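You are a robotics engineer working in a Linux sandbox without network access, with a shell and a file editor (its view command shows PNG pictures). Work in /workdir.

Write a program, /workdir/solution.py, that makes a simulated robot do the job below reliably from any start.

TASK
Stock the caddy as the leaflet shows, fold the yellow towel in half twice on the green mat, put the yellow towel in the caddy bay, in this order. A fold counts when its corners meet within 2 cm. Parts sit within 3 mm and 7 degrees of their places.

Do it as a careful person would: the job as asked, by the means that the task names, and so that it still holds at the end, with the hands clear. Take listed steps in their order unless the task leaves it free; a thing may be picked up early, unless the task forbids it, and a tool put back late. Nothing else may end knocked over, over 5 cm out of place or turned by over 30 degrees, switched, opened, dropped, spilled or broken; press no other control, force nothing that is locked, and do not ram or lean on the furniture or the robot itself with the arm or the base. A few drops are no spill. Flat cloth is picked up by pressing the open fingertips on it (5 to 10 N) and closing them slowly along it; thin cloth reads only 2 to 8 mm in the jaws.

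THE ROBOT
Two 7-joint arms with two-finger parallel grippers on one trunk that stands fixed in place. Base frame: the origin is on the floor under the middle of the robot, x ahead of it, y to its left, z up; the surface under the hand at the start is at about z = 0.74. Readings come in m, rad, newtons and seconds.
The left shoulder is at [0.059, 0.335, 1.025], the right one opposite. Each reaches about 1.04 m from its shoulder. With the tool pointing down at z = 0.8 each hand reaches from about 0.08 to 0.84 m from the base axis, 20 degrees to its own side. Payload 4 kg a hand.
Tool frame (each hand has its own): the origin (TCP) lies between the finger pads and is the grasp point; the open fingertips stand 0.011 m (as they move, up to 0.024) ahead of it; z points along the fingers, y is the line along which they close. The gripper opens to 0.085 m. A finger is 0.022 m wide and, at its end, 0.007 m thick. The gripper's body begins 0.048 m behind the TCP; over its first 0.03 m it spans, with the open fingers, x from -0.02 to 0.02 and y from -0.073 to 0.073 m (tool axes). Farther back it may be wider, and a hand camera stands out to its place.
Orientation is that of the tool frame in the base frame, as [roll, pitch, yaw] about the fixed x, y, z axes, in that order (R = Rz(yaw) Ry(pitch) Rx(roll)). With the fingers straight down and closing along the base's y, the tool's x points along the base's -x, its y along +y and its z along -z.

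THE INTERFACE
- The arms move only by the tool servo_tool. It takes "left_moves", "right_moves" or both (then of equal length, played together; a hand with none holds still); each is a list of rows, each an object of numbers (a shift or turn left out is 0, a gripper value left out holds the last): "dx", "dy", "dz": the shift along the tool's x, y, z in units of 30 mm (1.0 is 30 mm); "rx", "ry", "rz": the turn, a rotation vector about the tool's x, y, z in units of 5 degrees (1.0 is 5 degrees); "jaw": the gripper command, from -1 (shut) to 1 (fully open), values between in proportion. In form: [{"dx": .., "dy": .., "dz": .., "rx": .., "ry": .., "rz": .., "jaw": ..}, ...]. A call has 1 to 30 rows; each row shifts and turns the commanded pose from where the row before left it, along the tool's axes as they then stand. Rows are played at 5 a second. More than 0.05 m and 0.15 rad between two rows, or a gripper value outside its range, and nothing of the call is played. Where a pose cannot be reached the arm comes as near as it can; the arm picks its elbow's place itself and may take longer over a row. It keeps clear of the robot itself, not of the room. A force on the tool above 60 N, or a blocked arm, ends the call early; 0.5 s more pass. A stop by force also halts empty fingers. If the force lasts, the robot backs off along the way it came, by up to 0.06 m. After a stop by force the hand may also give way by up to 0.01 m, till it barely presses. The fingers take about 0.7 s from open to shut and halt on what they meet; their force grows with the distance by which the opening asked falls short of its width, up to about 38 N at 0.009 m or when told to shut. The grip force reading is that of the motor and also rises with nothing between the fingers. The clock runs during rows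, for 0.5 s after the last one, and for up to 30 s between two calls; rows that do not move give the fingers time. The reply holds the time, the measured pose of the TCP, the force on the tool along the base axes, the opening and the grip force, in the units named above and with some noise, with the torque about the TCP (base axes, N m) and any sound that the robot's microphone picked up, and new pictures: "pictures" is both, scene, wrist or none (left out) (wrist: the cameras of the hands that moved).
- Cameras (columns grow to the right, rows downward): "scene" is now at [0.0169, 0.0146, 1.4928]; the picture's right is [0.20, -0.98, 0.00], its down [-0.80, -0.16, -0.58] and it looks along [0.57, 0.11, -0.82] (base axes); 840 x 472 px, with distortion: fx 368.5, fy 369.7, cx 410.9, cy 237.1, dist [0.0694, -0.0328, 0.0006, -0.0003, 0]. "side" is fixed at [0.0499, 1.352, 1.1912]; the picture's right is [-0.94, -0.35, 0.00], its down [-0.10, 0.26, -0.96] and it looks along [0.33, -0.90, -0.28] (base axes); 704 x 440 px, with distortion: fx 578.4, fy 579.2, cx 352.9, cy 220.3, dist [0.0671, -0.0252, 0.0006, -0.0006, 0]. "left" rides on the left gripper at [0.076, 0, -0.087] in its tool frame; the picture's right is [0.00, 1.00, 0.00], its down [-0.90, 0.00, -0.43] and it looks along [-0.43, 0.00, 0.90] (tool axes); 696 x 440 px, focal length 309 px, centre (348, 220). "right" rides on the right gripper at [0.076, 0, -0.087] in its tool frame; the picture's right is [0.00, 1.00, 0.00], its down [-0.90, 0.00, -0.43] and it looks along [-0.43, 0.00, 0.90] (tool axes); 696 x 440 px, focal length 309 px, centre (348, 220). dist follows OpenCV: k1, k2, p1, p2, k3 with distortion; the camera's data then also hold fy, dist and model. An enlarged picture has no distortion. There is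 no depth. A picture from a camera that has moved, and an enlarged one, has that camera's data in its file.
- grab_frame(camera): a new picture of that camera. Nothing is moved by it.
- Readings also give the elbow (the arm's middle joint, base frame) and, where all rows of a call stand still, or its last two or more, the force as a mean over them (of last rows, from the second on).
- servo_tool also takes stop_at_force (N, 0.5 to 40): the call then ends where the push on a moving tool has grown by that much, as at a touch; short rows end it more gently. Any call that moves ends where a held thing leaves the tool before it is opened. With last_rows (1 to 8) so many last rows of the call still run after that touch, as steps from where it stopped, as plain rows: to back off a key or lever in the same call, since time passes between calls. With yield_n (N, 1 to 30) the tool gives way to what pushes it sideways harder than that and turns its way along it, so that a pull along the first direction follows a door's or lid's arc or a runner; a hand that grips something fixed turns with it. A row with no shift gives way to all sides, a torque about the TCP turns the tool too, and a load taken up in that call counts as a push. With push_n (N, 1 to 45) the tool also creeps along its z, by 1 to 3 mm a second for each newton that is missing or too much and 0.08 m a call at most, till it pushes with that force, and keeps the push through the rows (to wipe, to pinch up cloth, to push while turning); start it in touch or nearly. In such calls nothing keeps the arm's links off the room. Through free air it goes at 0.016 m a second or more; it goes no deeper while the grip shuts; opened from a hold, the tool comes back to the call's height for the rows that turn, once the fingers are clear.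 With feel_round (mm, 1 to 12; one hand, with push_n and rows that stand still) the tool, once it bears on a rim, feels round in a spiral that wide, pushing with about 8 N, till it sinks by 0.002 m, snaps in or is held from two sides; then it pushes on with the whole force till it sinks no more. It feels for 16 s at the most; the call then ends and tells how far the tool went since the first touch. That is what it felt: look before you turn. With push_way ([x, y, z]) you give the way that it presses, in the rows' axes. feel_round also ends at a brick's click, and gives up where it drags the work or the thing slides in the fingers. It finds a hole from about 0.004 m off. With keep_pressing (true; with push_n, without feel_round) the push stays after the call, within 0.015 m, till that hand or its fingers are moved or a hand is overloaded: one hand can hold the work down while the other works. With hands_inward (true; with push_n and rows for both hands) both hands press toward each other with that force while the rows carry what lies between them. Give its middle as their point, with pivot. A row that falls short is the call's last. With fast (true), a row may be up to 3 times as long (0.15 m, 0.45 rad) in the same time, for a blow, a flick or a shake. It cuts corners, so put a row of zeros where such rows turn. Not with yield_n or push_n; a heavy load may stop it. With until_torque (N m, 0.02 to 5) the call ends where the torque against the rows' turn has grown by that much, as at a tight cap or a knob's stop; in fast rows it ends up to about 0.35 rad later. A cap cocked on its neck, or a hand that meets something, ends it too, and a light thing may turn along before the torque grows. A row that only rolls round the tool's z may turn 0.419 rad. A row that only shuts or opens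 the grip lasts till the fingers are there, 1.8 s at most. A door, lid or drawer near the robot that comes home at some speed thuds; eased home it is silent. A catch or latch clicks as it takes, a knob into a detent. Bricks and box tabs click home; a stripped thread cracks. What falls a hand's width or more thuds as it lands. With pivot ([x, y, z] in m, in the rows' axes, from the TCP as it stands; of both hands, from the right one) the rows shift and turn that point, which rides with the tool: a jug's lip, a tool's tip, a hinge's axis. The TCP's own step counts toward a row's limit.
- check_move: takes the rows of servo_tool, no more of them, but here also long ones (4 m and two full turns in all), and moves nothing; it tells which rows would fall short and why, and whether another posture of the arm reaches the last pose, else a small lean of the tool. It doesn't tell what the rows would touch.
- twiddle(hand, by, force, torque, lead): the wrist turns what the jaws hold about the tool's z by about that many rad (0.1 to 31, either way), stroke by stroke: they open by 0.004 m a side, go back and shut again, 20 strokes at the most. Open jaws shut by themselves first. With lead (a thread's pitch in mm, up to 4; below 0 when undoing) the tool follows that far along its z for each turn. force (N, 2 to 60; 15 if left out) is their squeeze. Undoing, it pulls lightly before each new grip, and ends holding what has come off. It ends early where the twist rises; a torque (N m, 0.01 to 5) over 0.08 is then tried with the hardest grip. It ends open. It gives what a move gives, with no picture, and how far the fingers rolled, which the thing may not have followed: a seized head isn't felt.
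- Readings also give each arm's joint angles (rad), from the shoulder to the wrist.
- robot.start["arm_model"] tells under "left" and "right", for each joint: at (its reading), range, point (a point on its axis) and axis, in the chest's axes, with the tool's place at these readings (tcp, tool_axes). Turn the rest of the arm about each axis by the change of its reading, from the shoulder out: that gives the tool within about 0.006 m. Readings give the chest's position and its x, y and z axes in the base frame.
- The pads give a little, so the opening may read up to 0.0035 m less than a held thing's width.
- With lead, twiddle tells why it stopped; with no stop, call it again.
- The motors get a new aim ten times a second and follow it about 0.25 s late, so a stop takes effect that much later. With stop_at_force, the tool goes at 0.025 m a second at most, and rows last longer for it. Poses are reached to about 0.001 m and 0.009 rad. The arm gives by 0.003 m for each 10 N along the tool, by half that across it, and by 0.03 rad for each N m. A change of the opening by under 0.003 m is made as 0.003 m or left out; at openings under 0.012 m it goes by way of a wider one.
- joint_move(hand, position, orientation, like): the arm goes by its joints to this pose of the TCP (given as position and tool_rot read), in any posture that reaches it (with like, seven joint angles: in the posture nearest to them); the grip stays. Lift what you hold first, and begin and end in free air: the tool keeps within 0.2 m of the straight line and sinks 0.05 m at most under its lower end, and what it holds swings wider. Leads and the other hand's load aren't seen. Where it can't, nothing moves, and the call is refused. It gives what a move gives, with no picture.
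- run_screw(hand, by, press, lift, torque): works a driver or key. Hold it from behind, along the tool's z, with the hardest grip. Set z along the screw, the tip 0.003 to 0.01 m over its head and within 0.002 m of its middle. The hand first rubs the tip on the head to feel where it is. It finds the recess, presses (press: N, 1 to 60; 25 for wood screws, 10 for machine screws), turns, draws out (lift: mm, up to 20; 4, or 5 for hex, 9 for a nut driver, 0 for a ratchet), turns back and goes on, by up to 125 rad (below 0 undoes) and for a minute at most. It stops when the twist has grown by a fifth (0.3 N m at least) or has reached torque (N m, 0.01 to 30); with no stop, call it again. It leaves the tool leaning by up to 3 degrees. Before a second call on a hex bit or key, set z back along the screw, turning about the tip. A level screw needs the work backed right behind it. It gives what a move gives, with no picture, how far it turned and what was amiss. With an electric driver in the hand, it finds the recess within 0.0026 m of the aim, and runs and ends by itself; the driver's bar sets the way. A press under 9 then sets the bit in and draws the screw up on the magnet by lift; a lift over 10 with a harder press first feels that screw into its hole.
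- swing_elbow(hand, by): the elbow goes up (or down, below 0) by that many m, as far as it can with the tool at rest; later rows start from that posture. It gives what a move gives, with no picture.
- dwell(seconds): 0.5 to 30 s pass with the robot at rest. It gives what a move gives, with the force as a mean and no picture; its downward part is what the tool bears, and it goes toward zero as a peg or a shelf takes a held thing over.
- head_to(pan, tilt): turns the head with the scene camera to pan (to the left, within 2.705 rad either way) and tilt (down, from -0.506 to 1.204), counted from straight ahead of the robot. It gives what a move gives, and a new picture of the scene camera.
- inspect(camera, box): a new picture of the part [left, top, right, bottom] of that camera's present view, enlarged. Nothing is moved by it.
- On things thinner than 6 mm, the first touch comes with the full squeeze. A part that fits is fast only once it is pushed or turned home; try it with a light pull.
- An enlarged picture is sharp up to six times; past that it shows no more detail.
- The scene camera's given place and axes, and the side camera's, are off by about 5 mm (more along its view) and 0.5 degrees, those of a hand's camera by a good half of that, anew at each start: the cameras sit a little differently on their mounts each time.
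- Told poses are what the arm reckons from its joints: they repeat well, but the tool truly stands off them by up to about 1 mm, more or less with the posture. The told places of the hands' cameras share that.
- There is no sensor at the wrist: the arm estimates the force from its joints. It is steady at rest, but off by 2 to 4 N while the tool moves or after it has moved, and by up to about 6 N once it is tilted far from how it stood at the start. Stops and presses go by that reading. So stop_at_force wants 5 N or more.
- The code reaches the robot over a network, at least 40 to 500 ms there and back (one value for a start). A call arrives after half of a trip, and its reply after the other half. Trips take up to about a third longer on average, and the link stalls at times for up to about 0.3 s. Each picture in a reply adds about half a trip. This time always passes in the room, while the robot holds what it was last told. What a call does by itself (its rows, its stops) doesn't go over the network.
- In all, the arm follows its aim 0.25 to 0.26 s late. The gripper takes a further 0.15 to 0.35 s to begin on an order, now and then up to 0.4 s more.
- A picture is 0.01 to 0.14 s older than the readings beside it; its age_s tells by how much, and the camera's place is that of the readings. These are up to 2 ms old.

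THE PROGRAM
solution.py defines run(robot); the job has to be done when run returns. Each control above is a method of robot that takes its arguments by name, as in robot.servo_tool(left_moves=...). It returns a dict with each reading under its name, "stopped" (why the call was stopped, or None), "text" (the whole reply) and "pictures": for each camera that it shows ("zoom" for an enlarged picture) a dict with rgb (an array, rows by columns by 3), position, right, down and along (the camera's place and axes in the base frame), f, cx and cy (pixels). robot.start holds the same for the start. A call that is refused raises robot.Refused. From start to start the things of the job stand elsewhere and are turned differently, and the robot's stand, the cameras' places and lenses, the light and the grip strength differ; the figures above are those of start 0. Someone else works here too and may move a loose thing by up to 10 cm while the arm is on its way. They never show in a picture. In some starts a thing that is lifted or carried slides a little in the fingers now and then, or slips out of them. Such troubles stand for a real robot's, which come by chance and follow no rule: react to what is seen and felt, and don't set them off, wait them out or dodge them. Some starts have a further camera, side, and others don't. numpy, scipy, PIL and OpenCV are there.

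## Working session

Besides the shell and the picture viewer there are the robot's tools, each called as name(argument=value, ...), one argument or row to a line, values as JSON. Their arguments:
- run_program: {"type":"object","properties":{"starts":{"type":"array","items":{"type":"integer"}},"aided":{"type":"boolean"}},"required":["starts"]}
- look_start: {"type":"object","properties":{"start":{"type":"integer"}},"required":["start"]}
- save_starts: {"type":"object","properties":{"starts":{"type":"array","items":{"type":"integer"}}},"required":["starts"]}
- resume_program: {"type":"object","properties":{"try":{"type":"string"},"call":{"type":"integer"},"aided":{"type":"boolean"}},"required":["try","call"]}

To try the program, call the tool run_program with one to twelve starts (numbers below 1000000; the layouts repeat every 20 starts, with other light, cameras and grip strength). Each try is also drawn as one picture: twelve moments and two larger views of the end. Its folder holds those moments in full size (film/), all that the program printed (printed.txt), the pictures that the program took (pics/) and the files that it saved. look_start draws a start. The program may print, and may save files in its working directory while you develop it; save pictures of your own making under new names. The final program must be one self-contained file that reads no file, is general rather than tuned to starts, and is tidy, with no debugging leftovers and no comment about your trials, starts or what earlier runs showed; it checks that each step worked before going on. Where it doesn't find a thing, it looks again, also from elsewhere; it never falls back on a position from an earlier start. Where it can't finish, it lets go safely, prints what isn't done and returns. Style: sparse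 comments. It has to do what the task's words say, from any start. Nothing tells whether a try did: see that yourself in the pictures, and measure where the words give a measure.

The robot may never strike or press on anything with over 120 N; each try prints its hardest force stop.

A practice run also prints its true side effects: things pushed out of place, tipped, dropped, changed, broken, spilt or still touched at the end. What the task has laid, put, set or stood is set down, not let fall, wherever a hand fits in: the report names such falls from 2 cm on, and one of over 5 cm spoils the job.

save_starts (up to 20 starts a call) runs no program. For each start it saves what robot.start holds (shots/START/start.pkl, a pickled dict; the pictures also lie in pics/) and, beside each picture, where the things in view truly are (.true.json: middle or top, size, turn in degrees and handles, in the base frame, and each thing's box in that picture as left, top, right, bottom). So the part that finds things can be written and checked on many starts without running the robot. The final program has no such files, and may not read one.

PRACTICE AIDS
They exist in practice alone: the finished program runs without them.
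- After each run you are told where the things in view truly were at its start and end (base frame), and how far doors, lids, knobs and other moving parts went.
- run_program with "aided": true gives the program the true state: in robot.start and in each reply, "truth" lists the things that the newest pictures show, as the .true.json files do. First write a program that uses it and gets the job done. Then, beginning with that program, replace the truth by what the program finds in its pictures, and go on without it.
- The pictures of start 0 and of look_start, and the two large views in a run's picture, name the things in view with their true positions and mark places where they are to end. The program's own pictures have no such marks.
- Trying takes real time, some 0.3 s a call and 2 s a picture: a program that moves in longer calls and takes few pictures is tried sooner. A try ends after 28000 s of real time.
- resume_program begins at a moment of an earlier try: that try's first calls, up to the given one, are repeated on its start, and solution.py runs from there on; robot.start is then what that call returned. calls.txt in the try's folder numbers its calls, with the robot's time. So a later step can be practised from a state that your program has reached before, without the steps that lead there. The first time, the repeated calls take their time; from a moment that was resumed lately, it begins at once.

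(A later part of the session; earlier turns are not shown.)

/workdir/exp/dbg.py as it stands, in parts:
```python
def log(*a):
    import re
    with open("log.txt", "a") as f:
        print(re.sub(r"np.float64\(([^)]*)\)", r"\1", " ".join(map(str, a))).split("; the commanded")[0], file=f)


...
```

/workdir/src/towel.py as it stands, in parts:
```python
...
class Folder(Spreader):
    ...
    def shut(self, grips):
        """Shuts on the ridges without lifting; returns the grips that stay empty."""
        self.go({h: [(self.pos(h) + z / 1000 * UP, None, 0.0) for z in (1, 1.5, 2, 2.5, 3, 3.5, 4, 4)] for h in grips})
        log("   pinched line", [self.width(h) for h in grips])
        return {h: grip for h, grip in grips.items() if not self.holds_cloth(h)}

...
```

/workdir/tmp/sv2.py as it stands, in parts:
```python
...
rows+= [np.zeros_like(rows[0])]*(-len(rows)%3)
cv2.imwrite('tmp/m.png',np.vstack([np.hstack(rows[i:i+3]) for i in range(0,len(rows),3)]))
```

run_program(
  starts=[123,124,125,126,127,128,129,130,131,132,133,134],
  aided=true,
)

```text
start 123: the program ran to its end; ended at 715 s after 307 calls; force stops 0; side effects: none; picture: runs/103_start123/film.png
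truly, at the start (base frame, m): mix oil bottle middle [0.481, -0.371, 0.789], turned 1.0 degrees; mix oil bottle middle [0.593, -0.341, 0.789], turned -35.0 degrees; fuel stabilizer bottle middle [0.368, -0.379, 0.796], turned -148.0 degrees; grease jar middle [0.669, -0.241, 0.769], turned -125.0 degrees; plug socket middle [0.524, -0.264, 0.771], turned 54.0 degrees; long spark plug middle [0.36, -0.232, 0.787], turned 0.0 degrees; long spark plug middle [0.36, -0.28, 0.787], turned 0.0 degrees; tire gauge middle [0.36, -0.328, 0.808], turned 0.0 degrees; yellow towel middle [0.514, 0.247, 0.762], its own corners [[0.49, 0.266, 0.743], [0.498, 0.161, 0.782], [0.457, 0.155, 0.785], [0.597, 0.281, 0.743]], 25% lying open; green mat top [0.5, 0.285, 0.742], turned -90.0 degrees; caddy bay top [0.419, -0.06, 0.744], turned -90.0 degrees; tractor caddy middle [0.475, -0.06, 0.757], turned -90.0 degrees; leaflet middle [0.847, -0.141, 0.873], turned -88.0 degrees
truly, at the end (base frame, m): mix oil bottle middle [0.481, -0.371, 0.789], turned 1.0 degrees; mix oil bottle middle [0.593, -0.341, 0.789], turned -35.0 degrees; fuel stabilizer bottle middle [0.368, -0.379, 0.796], turned -148.0 degrees; grease jar middle [0.669, -0.241, 0.769], turned -125.0 degrees; plug socket middle [0.524, -0.264, 0.771], turned 54.0 degrees; long spark plug middle [0.36, -0.232, 0.787], turned 0.0 degrees; long spark plug middle [0.36, -0.28, 0.787], turned 0.0 degrees; tire gauge middle [0.36, -0.328, 0.808], turned 0.0 degrees; yellow towel middle [0.538, 0.244, 0.744], its own corners [[0.394, 0.087, 0.743], [0.365, 0.367, 0.743], [0.679, 0.401, 0.757], [0.712, 0.121, 0.751]], 97% lying open; green mat top [0.5, 0.285, 0.742], turned -90.0 degrees; caddy bay top [0.419, -0.06,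 0.744], turned -90.0 degrees; tractor caddy middle [0.475, -0.06, 0.757], turned -90.0 degrees
Done: the caddy is stocked and the folded towel lies in its bay.

start 124: the program ran to its end; ended at 709 s after 339 calls; force stops 0; side effects: none; picture: runs/103_start124/film.png
truly, at the start (base frame, m): mix oil bottle middle [0.617, -0.389, 0.789], turned 90.0 degrees; mix oil bottle middle [0.659, -0.239, 0.789], turned -87.0 degrees; fuel stabilizer bottle middle [0.513, -0.258, 0.796], turned -172.0 degrees; grease jar middle [0.514, -0.319, 0.769], turned -75.0 degrees; plug socket middle [0.605, -0.235, 0.771], turned 163.0 degrees; long spark plug middle [0.41, -0.232, 0.787], turned 0.0 degrees; long spark plug middle [0.41, -0.28, 0.787], turned 0.0 degrees; tire gauge middle [0.41, -0.328, 0.808], turned 0.0 degrees; yellow towel middle [0.576, 0.344, 0.768], its own corners [[0.552, 0.361, 0.743], [0.539, 0.26, 0.747], [0.533, 0.268, 0.769], [0.636, 0.412, 0.743]], 20% lying open; green mat top [0.55, 0.285, 0.742], turned -90.0 degrees; caddy bay top [0.469, -0.06, 0.744], turned -90.0 degrees; tractor caddy middle [0.525, -0.06, 0.757], turned -90.0 degrees
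truly, at the end (base frame, m): mix oil bottle middle [0.617, -0.389, 0.789], turned 90.0 degrees; mix oil bottle middle [0.659, -0.239, 0.789], turned -87.0 degrees; fuel stabilizer bottle middle [0.513, -0.258, 0.796], turned -172.0 degrees; grease jar middle [0.514, -0.319, 0.769], turned -75.0 degrees; plug socket middle [0.605, -0.235, 0.771], turned 163.0 degrees; long spark plug middle [0.41, -0.232, 0.787], turned 0.0 degrees; long spark plug middle [0.41, -0.28, 0.787], turned 0.0 degrees; tire gauge middle [0.41, -0.328, 0.808], turned 0.0 degrees; yellow towel middle [0.567, 0.274, 0.744], its own corners [[0.426, 0.125, 0.757], [0.406, 0.41, 0.757], [0.718, 0.423, 0.753], [0.723, 0.143, 0.756]], 99% lying open; green mat top [0.55, 0.285, 0.742], turned -90.0 degrees; caddy bay top [0.469, -0.06, 0.744], turned -90.0 degrees; tractor caddy middle [0.525, -0.06, 0.757], turned -90.0 degrees
Done: the caddy is stocked and the folded towel lies in its bay.

start 125: the program ran to its end; ended at 705 s after 318 calls; force stops 0; side effects: none; picture: runs/103_start125/film.png
truly, at the start (base frame, m): mix oil bottle middle [0.64, -0.379, 0.789], turned -80.0 degrees; mix oil bottle middle [0.653, -0.511, 0.789], turned 44.0 degrees; fuel stabilizer bottle middle [0.559, -0.399, 0.796], turned 6.0 degrees; grease jar middle [0.352, -0.54, 0.769], turned -150.0 degrees; plug socket middle [0.421, -0.457, 0.771], turned 124.0 degrees; long spark plug middle [0.36, -0.382, 0.787], turned 0.0 degrees; long spark plug middle [0.36, -0.43, 0.787], turned 0.0 degrees; tire gauge middle [0.36, -0.478, 0.808], turned 0.0 degrees; yellow towel middle [0.468, 0.172, 0.764], its own corners [[0.45, 0.198, 0.743], [0.419, 0.077, 0.778], [0.403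, 0.109, 0.769], [0.565, 0.206, 0.743]], 26% lying open; green mat top [0.5, 0.135, 0.742], turned -90.0 degrees; caddy bay top [0.419, -0.21, 0.744], turned -90.0 degrees; tractor caddy middle [0.475, -0.21, 0.757], turned -90.0 degrees
truly, at the end (base frame, m): mix oil bottle middle [0.64, -0.379, 0.789], turned -80.0 degrees; mix oil bottle middle [0.653, -0.511, 0.789], turned 44.0 degrees; fuel stabilizer bottle middle [0.559, -0.399, 0.796], turned 6.0 degrees; grease jar middle [0.352, -0.54, 0.769], turned -150.0 degrees; plug socket middle [0.421, -0.457, 0.771], turned 124.0 degrees; long spark plug middle [0.36, -0.382, 0.787], turned 0.0 degrees; long spark plug middle [0.36, -0.43, 0.787], turned 0.0 degrees; tire gauge middle [0.36, -0.478, 0.808], turned 0.0 degrees; yellow towel middle [0.506, 0.129, 0.744], its own corners [[0.343, -0.02, 0.743], [0.352, 0.266, 0.749], [0.669, 0.276, 0.749], [0.664, -0.015, 0.753]], 100% lying open; green mat top [0.5, 0.135, 0.742], turned -90.0 degrees; caddy bay top [0.419, -0.21, 0.744], turned -90.0 degrees; tractor caddy middle [0.475, -0.21, 0.757], turned -90.0 degrees
Done: the caddy is stocked and the folded towel lies in its bay.

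start 126: the program ran to its end; ended at 713 s after 324 calls; force stops 0; side effects: none; picture: runs/103_start126/film.png
truly, at the start (base frame, m): mix oil bottle middle [0.484, -0.225, 0.789], turned 4.0 degrees; mix oil bottle middle [0.43, -0.312, 0.789], turned -73.0 degrees; fuel stabilizer bottle middle [0.51, -0.312, 0.796], turned -76.0 degrees; grease jar middle [0.656, -0.226, 0.769], turned 61.0 degrees; plug socket middle [0.626, -0.304, 0.771], turned 137.0 degrees; long spark plug middle [0.36, -0.232, 0.787], turned 0.0 degrees; long spark plug middle [0.36, -0.28, 0.787], turned 0.0 degrees; tire gauge middle [0.36, -0.328, 0.808], turned 0.0 degrees; yellow towel middle [0.538, 0.258, 0.764], its own corners [[0.508, 0.277, 0.743], [0.517, 0.155, 0.777], [0.472, 0.218, 0.779], [0.624, 0.315, 0.743]], 24% lying open; green mat top [0.5, 0.285, 0.742], turned -90.0 degrees; caddy bay top [0.419, -0.06, 0.744], turned -90.0 degrees; tractor caddy middle [0.475, -0.06, 0.757], turned -90.0 degrees; leaflet middle [0.829, -0.175, 0.873], turned -82.0 degrees
truly, at the end (base frame, m): mix oil bottle middle [0.484, -0.225, 0.789], turned 4.0 degrees; mix oil bottle middle [0.43, -0.312, 0.789], turned -73.0 degrees; fuel stabilizer bottle middle [0.51, -0.312, 0.796], turned -76.0 degrees; grease jar middle [0.656, -0.226, 0.769], turned 61.0 degrees; plug socket middle [0.626, -0.304, 0.771], turned 137.0 degrees; long spark plug middle [0.36, -0.232, 0.787], turned 0.0 degrees; long spark plug middle [0.36, -0.28, 0.787], turned 0.0 degrees; tire gauge middle [0.36, -0.328, 0.808], turned 0.0 degrees; yellow towel middle [0.412, 0.269, 0.746], its own corners [[0.392, 0.096, 0.743], [0.515, 0.141, 0.747], [0.467, 0.454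, 0.743], [0.493, 0.383, 0.748]], 54% lying open; green mat top [0.5, 0.285, 0.742], turned -90.0 degrees; caddy bay top [0.419, -0.06, 0.744], turned -90.0 degrees; tractor caddy middle [0.475, -0.06, 0.757], turned -90.0 degrees; leaflet middle [0.829, -0.175, 0.873], turned -82.0 degrees
Done: the caddy is stocked and the folded towel lies in its bay.

start 127: the program ran to its end; ended at 584 s after 305 calls; force stops 0; side effects: none; picture: runs/103_start127/film.png
truly, at the start (base frame, m): mix oil bottle middle [0.442, -0.335, 0.789], turned -63.0 degrees; mix oil bottle middle [0.577, -0.186, 0.789], turned -117.0 degrees; fuel stabilizer bottle middle [0.526, -0.339, 0.796], turned -91.0 degrees; grease jar middle [0.51, -0.231, 0.769], turned -170.0 degrees; plug socket middle [0.308, -0.17, 0.771], turned 0.0 degrees; long spark plug middle [0.36, -0.182, 0.787], turned 0.0 degrees; long spark plug middle [0.36, -0.23, 0.787], turned 0.0 degrees; tire gauge middle [0.36, -0.278, 0.808], turned 0.0 degrees; yellow towel middle [0.529, 0.277, 0.76], its own corners [[0.533, 0.291, 0.743], [0.453, 0.226, 0.746], [0.455, 0.21, 0.757], [0.662, 0.313, 0.744]], 28% lying open; green mat top [0.5, 0.335, 0.742], turned -90.0 degrees; caddy bay top [0.419, -0.01, 0.744], turned -90.0 degrees; tractor caddy middle [0.475, -0.01, 0.757], turned -90.0 degrees; leaflet middle [0.828, -0.079, 0.873], turned -98.0 degrees
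truly, at the end (base frame, m): mix oil bottle middle [0.442, -0.335, 0.789], turned -63.0 degrees; mix oil bottle middle [0.577, -0.186, 0.789], turned -117.0 degrees; fuel stabilizer bottle middle [0.526, -0.339, 0.796], turned -91.0 degrees; grease jar middle [0.51, -0.231, 0.769], turned -170.0 degrees; plug socket middle [0.308, -0.17, 0.771], turned 0.0 degrees; long spark plug middle [0.36, -0.182, 0.787], turned 0.0 degrees; long spark plug middle [0.36, -0.23, 0.787], turned 0.0 degrees; tire gauge middle [0.36, -0.278, 0.808], turned 0.0 degrees; yellow towel middle [0.424, -0.012, 0.748], its own corners [[0.504, 0.051, 0.747], [0.508, 0.052, 0.751], [0.508, 0.052, 0.753], [0.502, 0.048, 0.746]], 26% lying open; green mat top [0.5, 0.335, 0.742], turned -90.0 degrees; caddy bay top [0.419, -0.01, 0.744], turned -90.0 degrees; tractor caddy middle [0.475, -0.01, 0.757], turned -90.0 degrees; leaflet middle [0.828, -0.079, 0.873], turned -98.0 degrees
Done: the caddy is stocked and the folded towel lies in its bay.

start 128: the program ran to its end; ended at 789 s after 353 calls; force stops 0; side effects: none; picture: runs/103_start128/film.png
truly, at the start (base frame, m): mix oil bottle middle [0.571, -0.223, 0.789], turned -146.0 degrees; mix oil bottle middle [0.35, -0.217, 0.789], turned -45.0 degrees; fuel stabilizer bottle middle [0.486, -0.24, 0.796], turned 133.0 degrees; grease jar middle [0.667, -0.335, 0.769], turned 144.0 degrees; plug socket middle [0.485, -0.39, 0.771], turned 5.0 degrees; long spark plug middle [0.41, -0.232, 0.787], turned 0.0 degrees; long spark plug middle [0.41, -0.28, 0.787], turned 0.0 degrees; tire gauge middle [0.41, -0.328, 0.808], turned 0.0 degrees; yellow towel middle [0.613, 0.236, 0.763], its own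 corners [[0.589, 0.254, 0.743], [0.564, 0.139, 0.768], [0.552, 0.18, 0.773], [0.699, 0.285, 0.743]], 24% lying open; green mat top [0.55, 0.285, 0.742], turned -90.0 degrees; caddy bay top [0.469, -0.06, 0.744], turned -90.0 degrees; tractor caddy middle [0.525, -0.06, 0.757], turned -90.0 degrees
truly, at the end (base frame, m): mix oil bottle middle [0.571, -0.223, 0.789], turned -146.0 degrees; mix oil bottle middle [0.35, -0.217, 0.789], turned -45.0 degrees; fuel stabilizer bottle middle [0.486, -0.24, 0.796], turned 133.0 degrees; grease jar middle [0.667, -0.335, 0.769], turned 144.0 degrees; plug socket middle [0.485, -0.39, 0.771], turned 5.0 degrees; long spark plug middle [0.41, -0.232, 0.787], turned 0.0 degrees; long spark plug middle [0.41, -0.28, 0.787], turned 0.0 degrees; tire gauge middle [0.41, -0.328, 0.808], turned 0.0 degrees; yellow towel middle [0.573, 0.283, 0.743], its own corners [[0.688, 0.427, 0.746], [0.692, 0.138, 0.754], [0.416, 0.133, 0.746], [0.414, 0.431, 0.743]], 90% lying open; green mat top [0.55, 0.285, 0.742], turned -90.0 degrees; caddy bay top [0.469, -0.06, 0.744], turned -90.0 degrees; tractor caddy middle [0.525, -0.06, 0.757], turned -90.0 degrees
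Done: the caddy is stocked and the folded towel lies in its bay.

start 129: the program ran to its end; ended at 714 s after 296 calls; force stops 0; side effects: none; picture: runs/103_start129/film.png
truly, at the start (base frame, m): mix oil bottle middle [0.531, -0.394, 0.789], turned 168.0 degrees; mix oil bottle middle [0.428, -0.384, 0.789], turned -172.0 degrees; fuel stabilizer bottle middle [0.61, -0.5, 0.796], turned 11.0 degrees; grease jar middle [0.677, -0.365, 0.769], turned -105.0 degrees; plug socket middle [0.35, -0.535, 0.771], turned -89.0 degrees; long spark plug middle [0.36, -0.382, 0.787], turned 0.0 degrees; long spark plug middle [0.36, -0.43, 0.787], turned 0.0 degrees; tire gauge middle [0.36, -0.478, 0.808], turned 0.0 degrees; yellow towel middle [0.54, 0.152, 0.762], its own corners [[0.523, 0.165, 0.743], [0.498, 0.055, 0.775], [0.495, 0.051, 0.782], [0.634, 0.211, 0.743]], 27% lying open; green mat top [0.5, 0.135, 0.742], turned -90.0 degrees; caddy bay top [0.419, -0.21, 0.744], turned -90.0 degrees; tractor caddy middle [0.475, -0.21, 0.757], turned -90.0 degrees; leaflet middle [0.83, -0.299, 0.873], turned -93.0 degrees
truly, at the end (base frame, m): mix oil bottle middle [0.531, -0.394, 0.789], turned 168.0 degrees; mix oil bottle middle [0.428, -0.384, 0.789], turned -172.0 degrees; fuel stabilizer bottle middle [0.61, -0.5, 0.796], turned 11.0 degrees; grease jar middle [0.677, -0.365, 0.769], turned -105.0 degrees; plug socket middle [0.35, -0.535, 0.771], turned -89.0 degrees; long spark plug middle [0.36, -0.382, 0.787], turned 0.0 degrees; long spark plug middle [0.36, -0.43, 0.787], turned 0.0 degrees; tire gauge middle [0.36, -0.478, 0.808], turned 0.0 degrees; yellow towel middle [0.533, 0.137, 0.744], its own corners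 [[0.706, 0.274, 0.743], [0.684, -0.017, 0.743], [0.364, -0.001, 0.75], [0.385, 0.283, 0.749]], 97% lying open; green mat top [0.5, 0.135, 0.742], turned -90.0 degrees; caddy bay top [0.419, -0.21, 0.744], turned -90.0 degrees; tractor caddy middle [0.475, -0.21, 0.757], turned -90.0 degrees; leaflet middle [0.83, -0.299, 0.873], turned -93.0 degrees
Done: the caddy is stocked and the folded towel lies in its bay.

start 130: the program ran to its end; ended at 725 s after 332 calls; force stops 0; side effects: none; picture: runs/103_start130/film.png
truly, at the start (base frame, m): mix oil bottle middle [0.46, -0.238, 0.789], turned -170.0 degrees; mix oil bottle middle [0.539, -0.357, 0.789], turned 48.0 degrees; fuel stabilizer bottle middle [0.474, -0.36, 0.796], turned -10.0 degrees; grease jar middle [0.371, -0.373, 0.769], turned 135.0 degrees; plug socket middle [0.271, -0.398, 0.771], turned -79.0 degrees; long spark plug middle [0.31, -0.232, 0.787], turned 0.0 degrees; long spark plug middle [0.31, -0.28, 0.787], turned 0.0 degrees; tire gauge middle [0.31, -0.328, 0.808], turned 0.0 degrees; yellow towel middle [0.5, 0.298, 0.766], its own corners [[0.487, 0.302, 0.743], [0.51, 0.2, 0.781], [0.452, 0.229, 0.75], [0.556, 0.335, 0.743]], 20% lying open; green mat top [0.45, 0.285, 0.742], turned -90.0 degrees; caddy bay top [0.369, -0.06, 0.744], turned -90.0 degrees; tractor caddy middle [0.425, -0.06, 0.757], turned -90.0 degrees; leaflet middle [0.789, -0.165, 0.873], turned -93.0 degrees
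truly, at the end (base frame, m): mix oil bottle middle [0.46, -0.238, 0.789], turned -170.0 degrees; mix oil bottle middle [0.539, -0.357, 0.789], turned 48.0 degrees; fuel stabilizer bottle middle [0.474, -0.36, 0.796], turned -10.0 degrees; grease jar middle [0.371, -0.373, 0.769], turned 135.0 degrees; plug socket middle [0.271, -0.398, 0.771], turned -79.0 degrees; long spark plug middle [0.31, -0.232, 0.787], turned 0.0 degrees; long spark plug middle [0.31, -0.28, 0.787], turned 0.0 degrees; tire gauge middle [0.31, -0.328, 0.808], turned 0.0 degrees; yellow towel middle [0.491, 0.265, 0.744], its own corners [[0.362, 0.093, 0.743], [0.571, 0.114, 0.745], [0.58, 0.428, 0.757], [0.36, 0.416, 0.751]], 84% lying open; green mat top [0.45, 0.285, 0.742], turned -90.0 degrees; caddy bay top [0.369, -0.06, 0.744], turned -90.0 degrees; tractor caddy middle [0.425, -0.06, 0.757], turned -90.0 degrees; leaflet middle [0.789, -0.165, 0.873], turned -93.0 degrees
Done: the caddy is stocked and the folded towel lies in its bay.

start 131: the program ran to its end; ended at 842 s after 403 calls; force stops 0; side effects: none; picture: runs/103_start131/film.png
truly, at the start (base frame, m): mix oil bottle middle [0.43, -0.413, 0.789], turned -91.0 degrees; mix oil bottle middle [0.627, -0.289, 0.789], turned 109.0 degrees; fuel stabilizer bottle middle [0.312, -0.324, 0.796], turned -90.0 degrees; grease jar middle [0.463, -0.35, 0.769], turned -178.0 degrees; plug socket middle [0.561, -0.346, 0.771], turned -46.0 degrees; long spark plug middle [0.36, -0.282, 0.787], turned 0.0 degrees; long spark plug middle [0.36, -0.33, 0.787], turned 0.0 degrees; tire gauge middle [0.36, -0.378, 0.808], turned 0.0 degrees; yellow towel middle [0.484, 0.249, 0.763], its own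 corners [[0.473, 0.273, 0.743], [0.4, 0.192, 0.754], [0.422, 0.182, 0.775], [0.602, 0.299, 0.743]], 26% lying open; green mat top [0.5, 0.235, 0.742], turned -90.0 degrees; caddy bay top [0.419, -0.11, 0.744], turned -90.0 degrees; tractor caddy middle [0.475, -0.11, 0.757], turned -90.0 degrees
truly, at the end (base frame, m): mix oil bottle middle [0.43, -0.413, 0.789], turned -91.0 degrees; mix oil bottle middle [0.627, -0.289, 0.789], turned 109.0 degrees; fuel stabilizer bottle middle [0.312, -0.324, 0.796], turned -90.0 degrees; grease jar middle [0.463, -0.35, 0.769], turned -178.0 degrees; plug socket middle [0.561, -0.346, 0.771], turned -46.0 degrees; long spark plug middle [0.36, -0.282, 0.787], turned 0.0 degrees; long spark plug middle [0.36, -0.33, 0.787], turned 0.0 degrees; tire gauge middle [0.36, -0.378, 0.808], turned 0.0 degrees; yellow towel middle [0.425, -0.105, 0.748], its own corners [[0.506, -0.036, 0.75], [0.501, -0.032, 0.747], [0.499, -0.03, 0.746], [0.498, -0.037, 0.745]], 27% lying open; green mat top [0.5, 0.235, 0.742], turned -90.0 degrees; caddy bay top [0.419, -0.11, 0.744], turned -90.0 degrees; tractor caddy middle [0.475, -0.11, 0.757], turned -90.0 degrees; leaflet middle [0.799, -0.227, 0.873], turned -92.0 degrees
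Done: the caddy is stocked and the folded towel lies in its bay.

start 132: the program ran to its end; ended at 706 s after 343 calls; force stops 0; side effects: none; picture: runs/103_start132/film.png
truly, at the start (base frame, m): mix oil bottle middle [0.355, -0.372, 0.789], turned -84.0 degrees; mix oil bottle middle [0.738, -0.331, 0.789], turned 152.0 degrees; fuel stabilizer bottle middle [0.506, -0.375, 0.796], turned -2.0 degrees; grease jar middle [0.436, -0.479, 0.769], turned 3.0 degrees; plug socket middle [0.535, -0.501, 0.771], turned 54.0 degrees; long spark plug middle [0.41, -0.332, 0.787], turned 0.0 degrees; long spark plug middle [0.41, -0.38, 0.787], turned 0.0 degrees; tire gauge middle [0.41, -0.428, 0.808], turned 0.0 degrees; yellow towel middle [0.663, 0.183, 0.761], its own corners [[0.639, 0.202, 0.743], [0.62, 0.084, 0.779], [0.623, 0.076, 0.777], [0.774, 0.221, 0.742]], 31% lying open; green mat top [0.55, 0.185, 0.742], turned -90.0 degrees; caddy bay top [0.469, -0.16, 0.744], turned -90.0 degrees; tractor caddy middle [0.525, -0.16, 0.757], turned -90.0 degrees
truly, at the end (base frame, m): mix oil bottle middle [0.355, -0.372, 0.789], turned -84.0 degrees; mix oil bottle middle [0.738, -0.331, 0.789], turned 152.0 degrees; fuel stabilizer bottle middle [0.506, -0.375, 0.796], turned -2.0 degrees; grease jar middle [0.436, -0.479, 0.769], turned 3.0 degrees; plug socket middle [0.535, -0.501, 0.771], turned 54.0 degrees; long spark plug middle [0.41, -0.332, 0.787], turned 0.0 degrees; long spark plug middle [0.41, -0.38, 0.787], turned 0.0 degrees; tire gauge middle [0.41, -0.428, 0.808], turned 0.0 degrees; yellow towel middle [0.581, 0.19, 0.744], its own corners [[0.725, 0.034, 0.756], [0.729, 0.316, 0.743], [0.439,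 0.338, 0.762], [0.413, 0.08, 0.743]], 95% lying open; green mat top [0.55, 0.185, 0.742], turned -90.0 degrees; caddy bay top [0.469, -0.16, 0.744], turned -90.0 degrees; tractor caddy middle [0.525, -0.16, 0.757], turned -90.0 degrees
Done: the caddy is stocked and the folded towel lies in its bay.

start 133: the program ran to its end; ended at 722 s after 328 calls; force stops 0; side effects: none; picture: runs/103_start133/film.png
truly, at the start (base frame, m): mix oil bottle middle [0.686, -0.32, 0.789], turned -102.0 degrees; mix oil bottle middle [0.589, -0.294, 0.789], turned 42.0 degrees; fuel stabilizer bottle middle [0.514, -0.267, 0.796], turned 135.0 degrees; grease jar middle [0.602, -0.408, 0.769], turned -112.0 degrees; plug socket middle [0.793, -0.2, 0.771], turned 53.0 degrees; long spark plug middle [0.46, -0.232, 0.787], turned 0.0 degrees; long spark plug middle [0.46, -0.28, 0.787], turned 0.0 degrees; tire gauge middle [0.46, -0.328, 0.808], turned 0.0 degrees; yellow towel middle [0.616, 0.33, 0.766], its own corners [[0.593, 0.331, 0.743], [0.633, 0.222, 0.764], [0.55, 0.28, 0.761], [0.674, 0.384, 0.744]], 21% lying open; green mat top [0.6, 0.285, 0.742], turned -90.0 degrees; caddy bay top [0.519, -0.06, 0.744], turned -90.0 degrees; tractor caddy middle [0.575, -0.06, 0.757], turned -90.0 degrees
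truly, at the end (base frame, m): mix oil bottle middle [0.686, -0.32, 0.789], turned -102.0 degrees; mix oil bottle middle [0.589, -0.294, 0.789], turned 42.0 degrees; fuel stabilizer bottle middle [0.514, -0.267, 0.796], turned 135.0 degrees; grease jar middle [0.602, -0.408, 0.769], turned -112.0 degrees; plug socket middle [0.793, -0.2, 0.771], turned 53.0 degrees; long spark plug middle [0.46, -0.232, 0.787], turned 0.0 degrees; long spark plug middle [0.46, -0.28, 0.787], turned 0.0 degrees; tire gauge middle [0.46, -0.328, 0.808], turned 0.0 degrees; yellow towel middle [0.74, 0.301, 0.749], its own corners [[0.6, 0.395, 0.744], [0.823, 0.458, 0.765], [0.645, 0.219, 0.745], [0.726, 0.113, 0.76]], 53% lying open; green mat top [0.6, 0.285, 0.742], turned -90.0 degrees; caddy bay top [0.519, -0.06, 0.744], turned -90.0 degrees; tractor caddy middle [0.575, -0.06, 0.757], turned -90.0 degrees
Done: the caddy is stocked and the folded towel lies in its bay.

start 134: the program ran to its end; ended at 721 s after 365 calls; force stops 0; side effects: none; picture: runs/103_start134/film.png
truly, at the start (base frame, m): mix oil bottle middle [0.516, -0.42, 0.789], turned -90.0 degrees; mix oil bottle middle [0.563, -0.359, 0.789], turned -39.0 degrees; fuel stabilizer bottle middle [0.729, -0.431, 0.796], turned 42.0 degrees; grease jar middle [0.54, -0.493, 0.769], turned -131.0 degrees; plug socket middle [0.394, -0.504, 0.771], turned -34.0 degrees; long spark plug middle [0.41, -0.332, 0.787], turned 0.0 degrees; long spark plug middle [0.41, -0.38, 0.787], turned 0.0 degrees; tire gauge middle [0.41, -0.428, 0.808], turned 0.0 degrees; yellow towel middle [0.628, 0.17, 0.759], its own corners [[0.628, 0.179, 0.743], [0.549, 0.111, 0.745], [0.573, 0.077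, 0.758], [0.75, 0.207, 0.743]], 30% lying open; green mat top [0.55, 0.185, 0.742], turned -90.0 degrees; caddy bay top [0.469, -0.16, 0.744], turned -90.0 degrees; tractor caddy middle [0.525, -0.16, 0.757], turned -90.0 degrees
truly, at the end (base frame, m): mix oil bottle middle [0.516, -0.42, 0.789], turned -90.0 degrees; mix oil bottle middle [0.563, -0.359, 0.789], turned -39.0 degrees; fuel stabilizer bottle middle [0.729, -0.431, 0.796], turned 42.0 degrees; grease jar middle [0.54, -0.493, 0.769], turned -131.0 degrees; plug socket middle [0.394, -0.504, 0.771], turned -34.0 degrees; long spark plug middle [0.41, -0.332, 0.787], turned 0.0 degrees; long spark plug middle [0.41, -0.38, 0.787], turned 0.0 degrees; tire gauge middle [0.41, -0.428, 0.808], turned 0.0 degrees; yellow towel middle [0.588, 0.248, 0.745], its own corners [[0.558, 0.087, 0.743], [0.58, 0.094, 0.767], [0.718, 0.368, 0.757], [0.701, 0.364, 0.743]], 50% lying open; green mat top [0.55, 0.185, 0.742], turned -90.0 degrees; caddy bay top [0.469, -0.16, 0.744], turned -90.0 degrees; tractor caddy middle [0.525, -0.16, 0.757], turned -90.0 degrees
Done: the caddy is stocked and the folded towel lies in its bay.
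```

```bash
cd /workdir; for d in runs/103_*; do echo $d; grep -E "gaps (fold1|before|both|fold2|in bay)|second|lengths|QUARTERED|VERDICT|UNTANGLE|UNFIN|Traceback|square|scatter|NO GRIPS|LOST" $d/log.txt | sed -e "s/second {'w': \([0-9.]*\).*/second \1/" | cut -c1-110; tail -2 $d/printed.txt | grep -v "^Done" | cut -c1-200; done
```

```text
runs/103_start123
   gaps fold1 [((3, 2), [1, 1, 1]), ((0, 1), [-14, 16, 16])]
   scatter 16 top [6, -13] tips 2 tip [-5, -4]
   scatter 13 top [1, 0] tips 13 tip [-8, -6]
   gaps fold1 [((3, 2), [1, 4, 1]), ((0, 1), [-7, 11, 18])]
   scatter 7 top [-7, 0] tips 2 tip [-4, -3]
   scatter 12 top [1, 0] tips 11 tip [-6, -5]
   second 0.044
   gaps before [((0, 1), [-17, -11, 19]), ((3, 2), [-8, -3, 4])]
   gaps both [((0, 1), [-15, -15, 18]), ((3, 2), [-10, -3, 3])]
   lengths [150, 165, -156, -159]
   scatter 14 top [2, -13] tips 2 tip [-8, -4]
   scatter 13 top [2, 0] tips 11 tip [-12, -9]
runs/103_start124
   gaps fold1 [((3, 0), [-1, -4, 2]), ((2, 1), [4, 7, 2])]
   scatter 2 top [2, 0] tips 2 tip [-7, -2]
   scatter 2 top [0, -1] tips 2 tip [-7, -1]
   second 0.05
   gaps before [((2, 1), [-6, -5, 3]), ((3, 0), [-10, 4, 5])]
   gaps both [((2, 1), [-7, -3, 3]), ((3, 0), [-5, 9, 3])]
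   lengths [133, 136, -128, -119]
   gaps fold2 [((0, 1), [17, -14, 0]), ((2, 3), [-6, -86, 0])]
   square: outline [192, 230] 26
QUARTERED False 0.017
   gaps fold1 [((2, 3), [-8, -19, 11]), ((1, 0), [3, -2, 8])]
   scatter 12 top [2, 1] tips 12 tip [-8, -11]
   scatter 10 top [-10, 0] tips 2 tip [-9, -3]
   second 0.05
   gaps before [((1, 0), [-7, 3, 9]), ((2, 3), [-18, 20, 12])]
   gaps both [((1, 0), [-5, 0, 9]), ((2, 3), [-15, 21, 11])]
   lengths [140, 140, -153, -132]
   gaps fold2 max 44 xy 44 [[-6, 7, 1], [0, 0, 15], [27, -22, 1], [-10, -17, 18]]
   square: outline [161, 187] 21
QUARTERED False 0.017
UNTANGLE left [-1.749  0.302 -2.162  1.707  0.4    1.211 -0.354] 444.4
   gaps fold1 [((3, 0), [-11, -3, 23]), ((2, 1), [-1, 2, 15])]
   scatter 15 top [-1, 1] tips 15 tip [-9, -7]
   scatter 8 top [-7, 1] tips 4 tip [-11, -3]
runs/103_start125
UNTANGLE right [ 2.037 -0.246  2.251  1.662  0.194  1.326 -0.148] 15.9
   gaps fold1 [((1, 0), [4, 1, 11]), ((2, 3), [4, -2, 1])]
   scatter 9 top [-1, 0] tips 9 tip [-8, -8]
   scatter 8 top [-1, 2] tips 8 tip [-10, -4]
   second 0.05
   gaps before [((2, 3), [-5, 4, 3]), ((1, 0), [-6, -2, 6])]
   gaps both [((2, 3), [-4, -1, 3]), ((1, 0), [-6, -4, 6])]
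   lengths [149, 150, -146, -150]
   gaps fold2 max 17 xy 13 [[-9, 4, 1], [0, 0, 6], [2, -3, 6], [-1, 0, 15]]
   square [153, 171] flare 1 excess 0 near -5
   scatter 11 top [-6, -9] tips 8 tip [-6, -3]
QUARTERED True 0.017
UNTANGLE left [-2.018  0.229 -2.541  1.744  0.19   1.168 -0.136] 461.4
runs/103_start126
   gaps fold1 [((2, 3), [2, -5, 0]), ((0, 1), [0, 4, 6])]
   scatter 3 top [-3, 0] tips 2 tip [-5, -4]
   scatter 11 top [3, 0] tips 11 tip [-3, -2]
   second 0.044
   gaps before [((0, 1), [-9, -3, 6]), ((3, 2), [-8, -4, 1])]
   gaps both [((0, 1), [6, -30, 5]), ((3, 2), [-7, -1, 1])]
   lengths [131, 161, -161, -162]
   scatter 15 top [2, -15] tips 2 tip [-12, -5]
   scatter 13 top [5, 0] tips 10 tip [-13, -4]
   gaps fold1 [((3, 2), [-1, 0, 2]), ((0, 1), [2, 8, 2])]
   scatter 3 top [-1, 0] tips 2 tip [-6, -4]
   scatter 3 top [0, 1] tips 2 tip [-4, -2]
   second 0.044
   gaps before [((0, 1), [-8, -5, 4]), ((3, 2), [-10, -1, 3])]
   gaps both [((0, 1), [-2, -17, 2]), ((3, 2), [0, 10, 2])]
   lengths [134, 151, -148, -138]
   gaps fold2 max 22 xy 22 [[-21, 5, 3], [0, 0, 6], [0, 0, 8], [-12, 5, 5]]
   square [152, 178] flare 2 excess 5 near -3
   scatter 14 top [-8, 0] tips 14 tip [-5, -9]
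QUARTERED True 0.017
runs/103_start127
   gaps fold1 [((1, 2), [3, 3, 2]), ((0, 3), [1, 5, 8])]
   scatter 5 top [1, 3] tips 2 tip [-6, -5]
   scatter 9 top [8, -4] tips 2 tip [-7, -3]
   second 0.05
   gaps before [((0, 3), [-9, -1, 9]), ((1, 2), [1, 0, 2])]
   gaps both [((0, 3), [1, -19, 9]), ((1, 2), [7, 16, 2])]
   lengths [131, 150, -144, -128]
   scatter 19 top [11, -14] tips 4 tip [-9, -5]
   scatter 20 top [8, -12] tips 20 tip [-12, -6]
   gaps fold1 [((2, 1), [2, -9, 1]), ((0, 3), [0, 9, 10])]
   scatter 4 top [-1, -2] tips 2 tip [-6, -4]
   scatter 10 top [3, 0] tips 10 tip [-10, -2]
   second 0.05
   gaps before [((0, 3), [-8, -7, 8]), ((2, 1), [5, 8, 1])]
   gaps both [((0, 3), [-10, -3, 7]), ((2, 1), [3, 1, 1])]
   lengths [131, 133, -134, -134]
   gaps fold2 max 15 xy 13 [[-9, 0, 1], [0, 0, 3], [4, -1, 9], [0, 2, 9]]
   square [161, 168] flare 2 excess 0 near -5
   scatter 10 top [-10, 2] tips 6 tip [-3, -4]
QUARTERED True 0.017
   gaps in bay max 10 xy 7 [[-3, -2, 4], [0, 0, 5], [1, 4, 9], [1, 4, 11]]
   square [153, 165] flare 2 excess -8 near -9
   scatter 7 top [-7, 0] tips 2 tip [-1, -2]
QUARTERED True 0.019
VERDICT True 584.2
runs/103_start128
   gaps fold1 [((3, 0), [5, -2, 4]), ((1, 2), [-3, -3, 0])]
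   scatter 2 top [2, 0] tips 2 tip [-6, -1]
   scatter 7 top [5, -1] tips 2 tip [-5, 0]
   second 0.044
   gaps before [((2, 1), [-7, -3, 3]), ((3, 0), [-3, 1, 5])]
   gaps both [((2, 1), [-4, -3, 2]), ((3, 0), [-3, 1, 4])]
   lengths [132, 135, -135, -134]
   gaps fold2 max 14 xy 14 [[-11, 3, 3], [0, 0, 2], [2, -3, 3], [-4, 1, 12]]
   square [158, 168] flare 6 excess 0 near -1
   scatter 8 top [-4, 0] tips 8 tip [-3, -7]
QUARTERED True 0.017
   gaps fold1 [((2, 1), [-6, -10, 16]), ((3, 0), [4, -5, 3])]
   scatter 10 top [5, 1] tips 10 tip [-8, -1]
   scatter 6 top [-3, -5] tips 2 tip [-10, -3]
   second 0.044
   gaps before [((3, 0), [-5, 6, 3]), ((2, 1), [-15, 9, 15])]
   gaps both [((3, 0), [-6, 5, 3]), ((2, 1), [-5, 24, 14])]
   lengths [150, 145, -136, -113]
   scatter 12 top [3, 1] tips 12 tip [-4, -8]
   scatter 17 top [3, -15] tips 2 tip [-7, -4]
   gaps fold1 [((1, 2), [-1, 4, 2]), ((0, 3), [2, 4, 4])]
   scatter 2 top [2, -1] tips 2 tip [-6, -3]
   scatter 14 top [1, 0] tips 14 tip [-9, -9]
   gaps fold1 [((2, 1), [-11, -8, 4]), ((0, 3), [2, 5, 0])]
   scatter 15 top [2, 1] tips 14 tip [-2, -11]
   scatter 9 top [-8, -5] tips 2 tip [-7, -2]
runs/103_start129
   gaps fold1 [((3, 0), [0, -2, 2]), ((1, 2), [-4, -3, 0])]
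   scatter 6 top [4, 0] tips 2 tip [-6, -3]
   scatter 4 top [0, 0] tips 4 tip [-7, -1]
   second 0.044
   gaps before [((2, 1), [-4, -2, 2]), ((3, 0), [-7, 1, 3])]
   gaps both [((2, 1), [-1, -1, 2]), ((3, 0), [-8, 1, 3])]
   lengths [133, 135, -134, -133]
   gaps fold2 max 13 xy 12 [[-11, 4, 1], [0, 0, 3], [1, 2, 5], [-4, 1, 7]]
   square [163, 168] flare 0 excess 5 near 0
   scatter 4 top [-3, -3] tips 4 tip [-4, -3]
QUARTERED True 0.017
   gaps fold1 [((2, 1), [7, -17, 10]), ((3, 0), [-2, -10, 5])]
   scatter 18 top [2, 0] tips 18 tip [-8, -15]
   scatter 21 top [6, -19] tips 3 tip [-8, -2]
   gaps fold1 [((2, 1), [7, -6, 2]), ((3, 0), [7, -18, 3])]
   scatter 17 top [2, 0] tips 17 tip [-12, -3]
   scatter 5 top [3, -3] tips 1 tip [-10, -3]
runs/103_start130
UNTANGLE left [-2.241  0.459 -2.705  1.873  0.33   1.293 -0.344] 263.9
   gaps fold1 [((2, 3), [-8, -7, 6]), ((1, 0), [2, -4, 1])]
   scatter 12 top [3, 1] tips 10 tip [-8, -4]
   scatter 23 top [0, -21] tips 2 tip [-9, -3]
   gaps fold1 [((2, 3), [0, -1, 3]), ((1, 0), [6, -1, 3])]
   scatter 8 top [3, 0] tips 7 tip [-9, -6]
   scatter 2 top [0, 0] tips 2 tip [-8, -3]
   second 0.05
   gaps before [((1, 0), [-4, 2, 2]), ((2, 3), [-9, 1, 4])]
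   gaps both [((1, 0), [-4, -1, 5]), ((2, 3), [-2, 12, 3])]
   lengths [149, 150, -148, -136]
   gaps fold2 max 18 xy 18 [[-16, 8, 1], [0, 0, 4], [2, 9, 1], [-12, 13, 5]]
   square: outline [159, 183] 9
QUARTERED False 0.017
UNTANGLE left [-2.218  0.475 -2.704  1.88   0.347  1.297 -0.37 ] 598.2
   gaps fold1 [((0, 1), [-1, -9, 2]), ((3, 2), [-4, 4, 14])]
   scatter 14 top [5, 0] tips 10 tip [-4, -7]
   scatter 4 top [1, -4] tips 2 tip [-7, 0]
runs/103_start131
UNTANGLE right [ 2.248 -0.187  2.206  1.723  0.159  1.312 -0.119] 6.3
LOST True [0.0029, 0.0024] [([349, 269, 1128], [11, -2, 2], array([ 1.4,  0.5, -1.3]), (2.752628295311536, arr
   gaps fold1 [((2, 3), [3, -5, 0]), ((0, 1), [-2, 11, 14])]
   scatter 4 top [1, -2] tips 2 tip [-6, -3]
   scatter 13 top [1, 0] tips 13 tip [-8, -6]
   second 0.044
   gaps before [((0, 1), [-9, -9, 12]), ((2, 3), [9, 5, 1])]
   gaps both [((0, 1), [0, -21, 12]), ((2, 3), [-3, -8, 2])]
   lengths [130, 150, -144, -136]
   gaps fold2 max 36 xy 36 [[-33, -13, 1], [0, 0, 1], [1, -2, 7], [-15, 9, 1]]
   square: outline [157, 182] 13
QUARTERED False 0.017
UNTANGLE left [-1.951  0.354 -2.478  1.794  0.368  1.236 -0.358] 446.5
   gaps fold1 [((1, 0), [-1, 2, 10]), ((3, 2), [-5, -5, 1])]
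   scatter 9 top [7, -2] tips 2 tip [-6, -2]
   scatter 13 top [1, 0] tips 13 tip [-6, -5]
   second 0.044
   gaps before [((2, 3), [-2, -4, 2]), ((1, 0), [-9, -3, 10])]
   gaps both [((2, 3), [7, -20, 0]), ((1, 0), [1, 14, 11])]
   lengths [149, 169, -156, -143]
   scatter 20 top [10, -15] tips 2 tip [-13, -3]
   scatter 12 top [6, -8] tips 2 tip [-14, -5]
   gaps fold1 [((1, 0), [1, 3, 3]), ((2, 3), [2, 4, 0])]
   scatter 4 top [2, 0] tips 2 tip [-5, -3]
   scatter 12 top [3, 0] tips 9 tip [-2, -3]
   second 0.044
   gaps before [((2, 3), [-7, -2, 3]), ((1, 0), [-7, -3, 4])]
   gaps both [((2, 3), [-7, -2, 3]), ((1, 0), [-5, 0, 4])]
   lengths [150, 152, -150, -150]
   gaps fold2 max 17 xy 14 [[-10, 0, 1], [0, 0, 2], [1, -9, 2], [0, 2, 15]]
   square [155, 175] flare 0 excess -1 near -3
   scatter 4 top [-2, 0] tips 2 tip [-7, 0]
QUARTERED True 0.017
   gaps in bay max 10 xy 9 [[-7, -1, 3], [0, 0, 4], [-2, 2, 5], [-6, 7, 8]]
   square [155, 170] flare 6 excess -4 near -6
   scatter 9 top [-1, 0] tips 8 tip [-5, -2]
QUARTERED True 0.019
VERDICT True 841.3
runs/103_start132
runs/103_start133
   gaps fold1 [((0, 1), [2, -3, 0]), ((3, 2), [1, -9, 2])]
   scatter 16 top [3, 0] tips 16 tip [-15, -1]
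   scatter 3 top [1, 1] tips 3 tip [-8, -1]
   gaps fold1 [((0, 1), [1, -2, 1]), ((3, 2), [8, -3, 4])]
   scatter 7 top [7, 0] tips 2 tip [-10, 0]
   scatter 6 top [6, 0] tips 2 tip [-7, -1]
   second 0.05
   gaps before [((3, 2), [-1, 6, 9]), ((0, 1), [-2, 4, 2])]
   gaps both [((3, 2), [11, -16, 10]), ((0, 1), [12, 29, 0])]
   lengths [144, 160, -164, -135]
   gaps fold2 [((2, 1), [-6, -3, 2]), ((0, 3), [-3, 4, 3])]
   square: outline [198, 209] 34
QUARTERED False 0.017
runs/103_start134
   gaps fold1 [((1, 0), [1, -1, 1]), ((2, 3), [1, 2, 1])]
   scatter 2 top [2, 0] tips 2 tip [-7, -3]
   scatter 3 top [1, 0] tips 3 tip [-8, -1]
   second 0.05
   gaps before [((2, 3), [-7, 0, 2]), ((1, 0), [-8, 1, 4])]
   gaps both [((2, 3), [-4, -5, 2]), ((1, 0), [-9, -1, 3])]
   lengths [146, 151, -144, -145]
   gaps fold2 max 15 xy 14 [[-9, 3, 1], [0, 0, 3], [5, 1, 5], [1, 3, 6]]
   square [154, 172] flare 0 excess 1 near -2
   scatter 6 top [-4, 0] tips 6 tip [-2, -6]
QUARTERED True 0.017
   gaps fold1 [((3, 2), [2, 3, 5]), ((0, 1), [-3, 11, 18])]
   scatter 5 top [-1, -5] tips 2 tip [-7, -4]
   scatter 13 top [4, 0] tips 10 tip [-4, -5]
   second 0.05
   gaps before [((0, 1), [-9, -10, 17]), ((3, 2), [-5, -3, 5])]
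   gaps both [((0, 1), [10, -38, 14]), ((3, 2), [2, 6, 5])]
   lengths [126, 164, -159, -154]
   scatter 19 top [7, -17] tips 2 tip [-13, -6]
   scatter 10 top [8, -1] tips 4 tip [-10, -1]
   gaps fold1 [((3, 2), [3, 1, 5]), ((0, 1), [-2, 11, 13])]
   scatter 8 top [-8, 1] tips 2 tip [-4, -7]
   scatter 9 top [4, 0] tips 8 tip [-7, -3]
   second 0.05
   gaps before [((0, 1), [-10, -10, 12]), ((3, 2), [-5, -1, 7])]
   gaps both [((0, 1), [-7, -17, 12]), ((3, 2), [3, 1, 5])]
   lengths [135, 152, -134, -134]
   gaps fold2 max 57 xy 57 [[-57, 6, 1], [0, 0, 5], [-26, 13, 1], [-27, 21, 6]]
   square: outline [156, 189] 17
QUARTERED False 0.017
```

```bash
cd /workdir; python3 - <<'E'
import glob,re,cv2,numpy as np
ims=[]
for f in sorted(glob.glob('runs/103_*/log.txt')):
    d=f[:-8]; r=None
    L=open(f).read().split('\n')
    for i,l in enumerate(L):
        if l.startswith('==='): r=int(l.split()[1])
        if l.strip().startswith('lengths'):
            blk=L[i-12:i+8]
            w=[x.strip() for x in blk if 'pinched line' in x][-1][13:]
            g=[x.strip()[14:] for x in blk if 'gaps gathered' in x]
            dn=[x.strip() for x in blk if x.strip().startswith('down')][-1]
            c=[x.strip() for x in blk if 'centre left' in x][-1]
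            print(len(ims),d[9:],r,l.strip(),w,g,dn,c)
            a=cv2.imread('%s/zh%02d_1.jpg'%(d,r)); b=cv2.imread('%s/zh%02d_3.jpg'%(d,r))
            h,wd=a.shape[:2]
            a=cv2.resize(a[int(h*.42):int(h*.95),int(wd*.2):int(wd*.8)],(380,212)); b=cv2.resize(b[int(h*.3):int(h*.83),int(wd*.2):int(wd*.8)],(380,212))
            im=np.vstack([a,b]); cv2.putText(im,'%d %s'%(len(ims),l.strip()[8:]),(4,16),0,.55,(255,255,255),2); ims.append(im)
while len(ims)%5: ims.append(ims[0]*0)
cv2.imwrite('tmp/m.png',np.vstack([np.hstack(ims[i:i+5]) for i in range(0,len(ims),5)]))
E
```

```text
0 start123 13 lengths [150, 165, -156, -159] [0.0, 0.002] ['[((0, 1), [-18, -12, 18]), ((3, 2), [-8, -3, 2])]'] down [2.9, 2.2] [7.7, 7.6] [-0.05, 0.05] centre left moved [0, -24] edge 335
1 start124 4 lengths [133, 136, -128, -119] [0.0113, 0.0021] ['[((2, 1), [-6, -5, 3]), ((3, 0), [-12, 1, 4])]'] down [1.5, 2.7] [4.7, 6.0] [0.0, -0.2] centre left moved [-5, -25] edge 300
2 start124 10 lengths [140, 140, -153, -132] [0.0028, 0.0032] ['[((1, 0), [-8, 3, 9]), ((2, 3), [-18, 17, 12])]'] down [1.3, 5.9] [5.5, 5.9] [0.0, -0.45] centre left moved [-3, -23] edge 335
3 start125 10 lengths [149, 150, -146, -150] [0.0039, 0.002] ['[((2, 3), [-8, 2, 2]), ((1, 0), [-6, -2, 7])]'] down [2.1, 5.9] [4.1, 4.9] [0.0, -0.45] centre left moved [-5, -25] edge 332
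4 start126 6 lengths [131, 161, -161, -162] [0.0023, 0.0037] ['[((0, 1), [-3, -15, 5]), ((3, 2), [-8, -1, 1])]'] down [3.1, 2.7] [9.6, 6.0] [-0.1, 0.0] centre left moved [1, -24] edge 332
5 start126 10 lengths [134, 151, -148, -138] [0.0037, 0.0023] ['[((0, 1), [-9, -3, 3]), ((3, 2), [-10, -1, 2])]'] down [1.5, 6.3] [4.9, 6.2] [0.0, -0.45] centre left moved [0, -24] edge 333
6 start127 8 lengths [131, 150, -144, -128] [0.0023, 0.0035] ['[((0, 3), [1, -18, 9]), ((1, 2), [7, 16, 3])]'] down [3.7, 3.0] [7.7, 7.9] [-0.15, 0.0] centre left moved [-2, -25] edge 304
7 start127 14 lengths [131, 133, -134, -134] [0.0035, 0.0023] ['[((0, 3), [-9, -5, 5]), ((2, 1), [7, 8, 2])]'] down [1.7, 4.3] [6.0, 5.2] [0.0, -0.3] centre left moved [-4, -25] edge 306
8 start128 6 lengths [132, 135, -135, -134] [0.0036, 0.0031] ['[((2, 1), [-7, -1, 2]), ((3, 0), [-4, 1, 4])]'] down [1.8, 5.0] [5.3, 4.3] [0.0, -0.3] centre left moved [0, -24] edge 303
9 start128 12 lengths [150, 145, -136, -113] [0.0024, 0.0024] ['[((3, 0), [-7, 8, 4]), ((2, 1), [-15, 9, 14])]'] down [2.8, 3.5] [6.9, 7.3] [-0.05, 0.0] centre left moved [-1, -24] edge 305
10 start129 4 lengths [133, 135, -134, -133] [0.004, 0.0029] ['[((2, 1), [0, -5, 2]), ((3, 0), [-8, 0, 4])]'] down [1.4, 3.9] [4.9, 4.6] [0.0, -0.3] centre left moved [0, -23] edge 302
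11 start130 13 lengths [149, 150, -148, -136] [0.0036, 0.0056] ['[((1, 0), [-7, 0, 7]), ((2, 3), [-9, 2, 3])]'] down [1.4, 6.7] [5.2, 5.5] [0.0, -0.45] centre left moved [-4, -25] edge 337
12 start131 7 lengths [130, 150, -144, -136] [0.0036, 0.0019] ['[((0, 1), [-10, -8, 13]), ((2, 3), [8, 4, 1])]'] down [1.4, 6.4] [6.2, 5.3] [0.0, -0.45] centre left moved [0, -25] edge 333
13 start131 15 lengths [149, 169, -156, -143] [0.0024, 0.0043] ['[((2, 3), [5, -18, 1]), ((1, 0), [2, 14, 10])]'] down [2.3, 2.6] [7.6, 7.9] [0.0, 0.05] centre left moved [0, -24] edge 336
14 start131 20 lengths [150, 152, -150, -150] [0.0036, 0.0029] ['[((2, 3), [-9, 0, 3]), ((1, 0), [-8, -2, 4])]'] down [1.1, 6.1] [2.2, -0.6] [0.0, -0.45] centre left moved [0, -24] edge 337
15 start133 15 lengths [144, 160, -164, -135] [0.0028, 0.0039] ['[((3, 2), [9, -12, 11]), ((0, 1), [9, 23, 0])]'] down [2.5, 5.9] [3.7, 6.0] [0.0, -0.45] centre left moved [-1, -25] edge 338
16 start134 6 lengths [146, 151, -144, -145] [0.004, 0.0031] ['[((2, 3), [-8, 0, 2]), ((1, 0), [-9, 0, 3])]'] down [1.7, 6.3] [5.0, 5.1] [0.0, -0.45] centre left moved [-4, -24] edge 330
17 start134 13 lengths [126, 164, -159, -154] [0.0019, 0.0037] ['[((0, 1), [2, -27, 16]), ((3, 2), [2, 6, 5])]'] down [2.9, 3.0] [8.2, 6.9] [0.0, 0.0] centre left moved [-3, -25] edge 334
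18 start134 19 lengths [135, 152, -134, -134] [0.004, 0.0025] ['[((0, 1), [-11, -9, 12]), ((3, 2), [-4, -3, 7])]'] down [1.6, 6.2] [5.6, 5.3] [0.0, -0.45] centre left moved [-4, -25] edge 338
```

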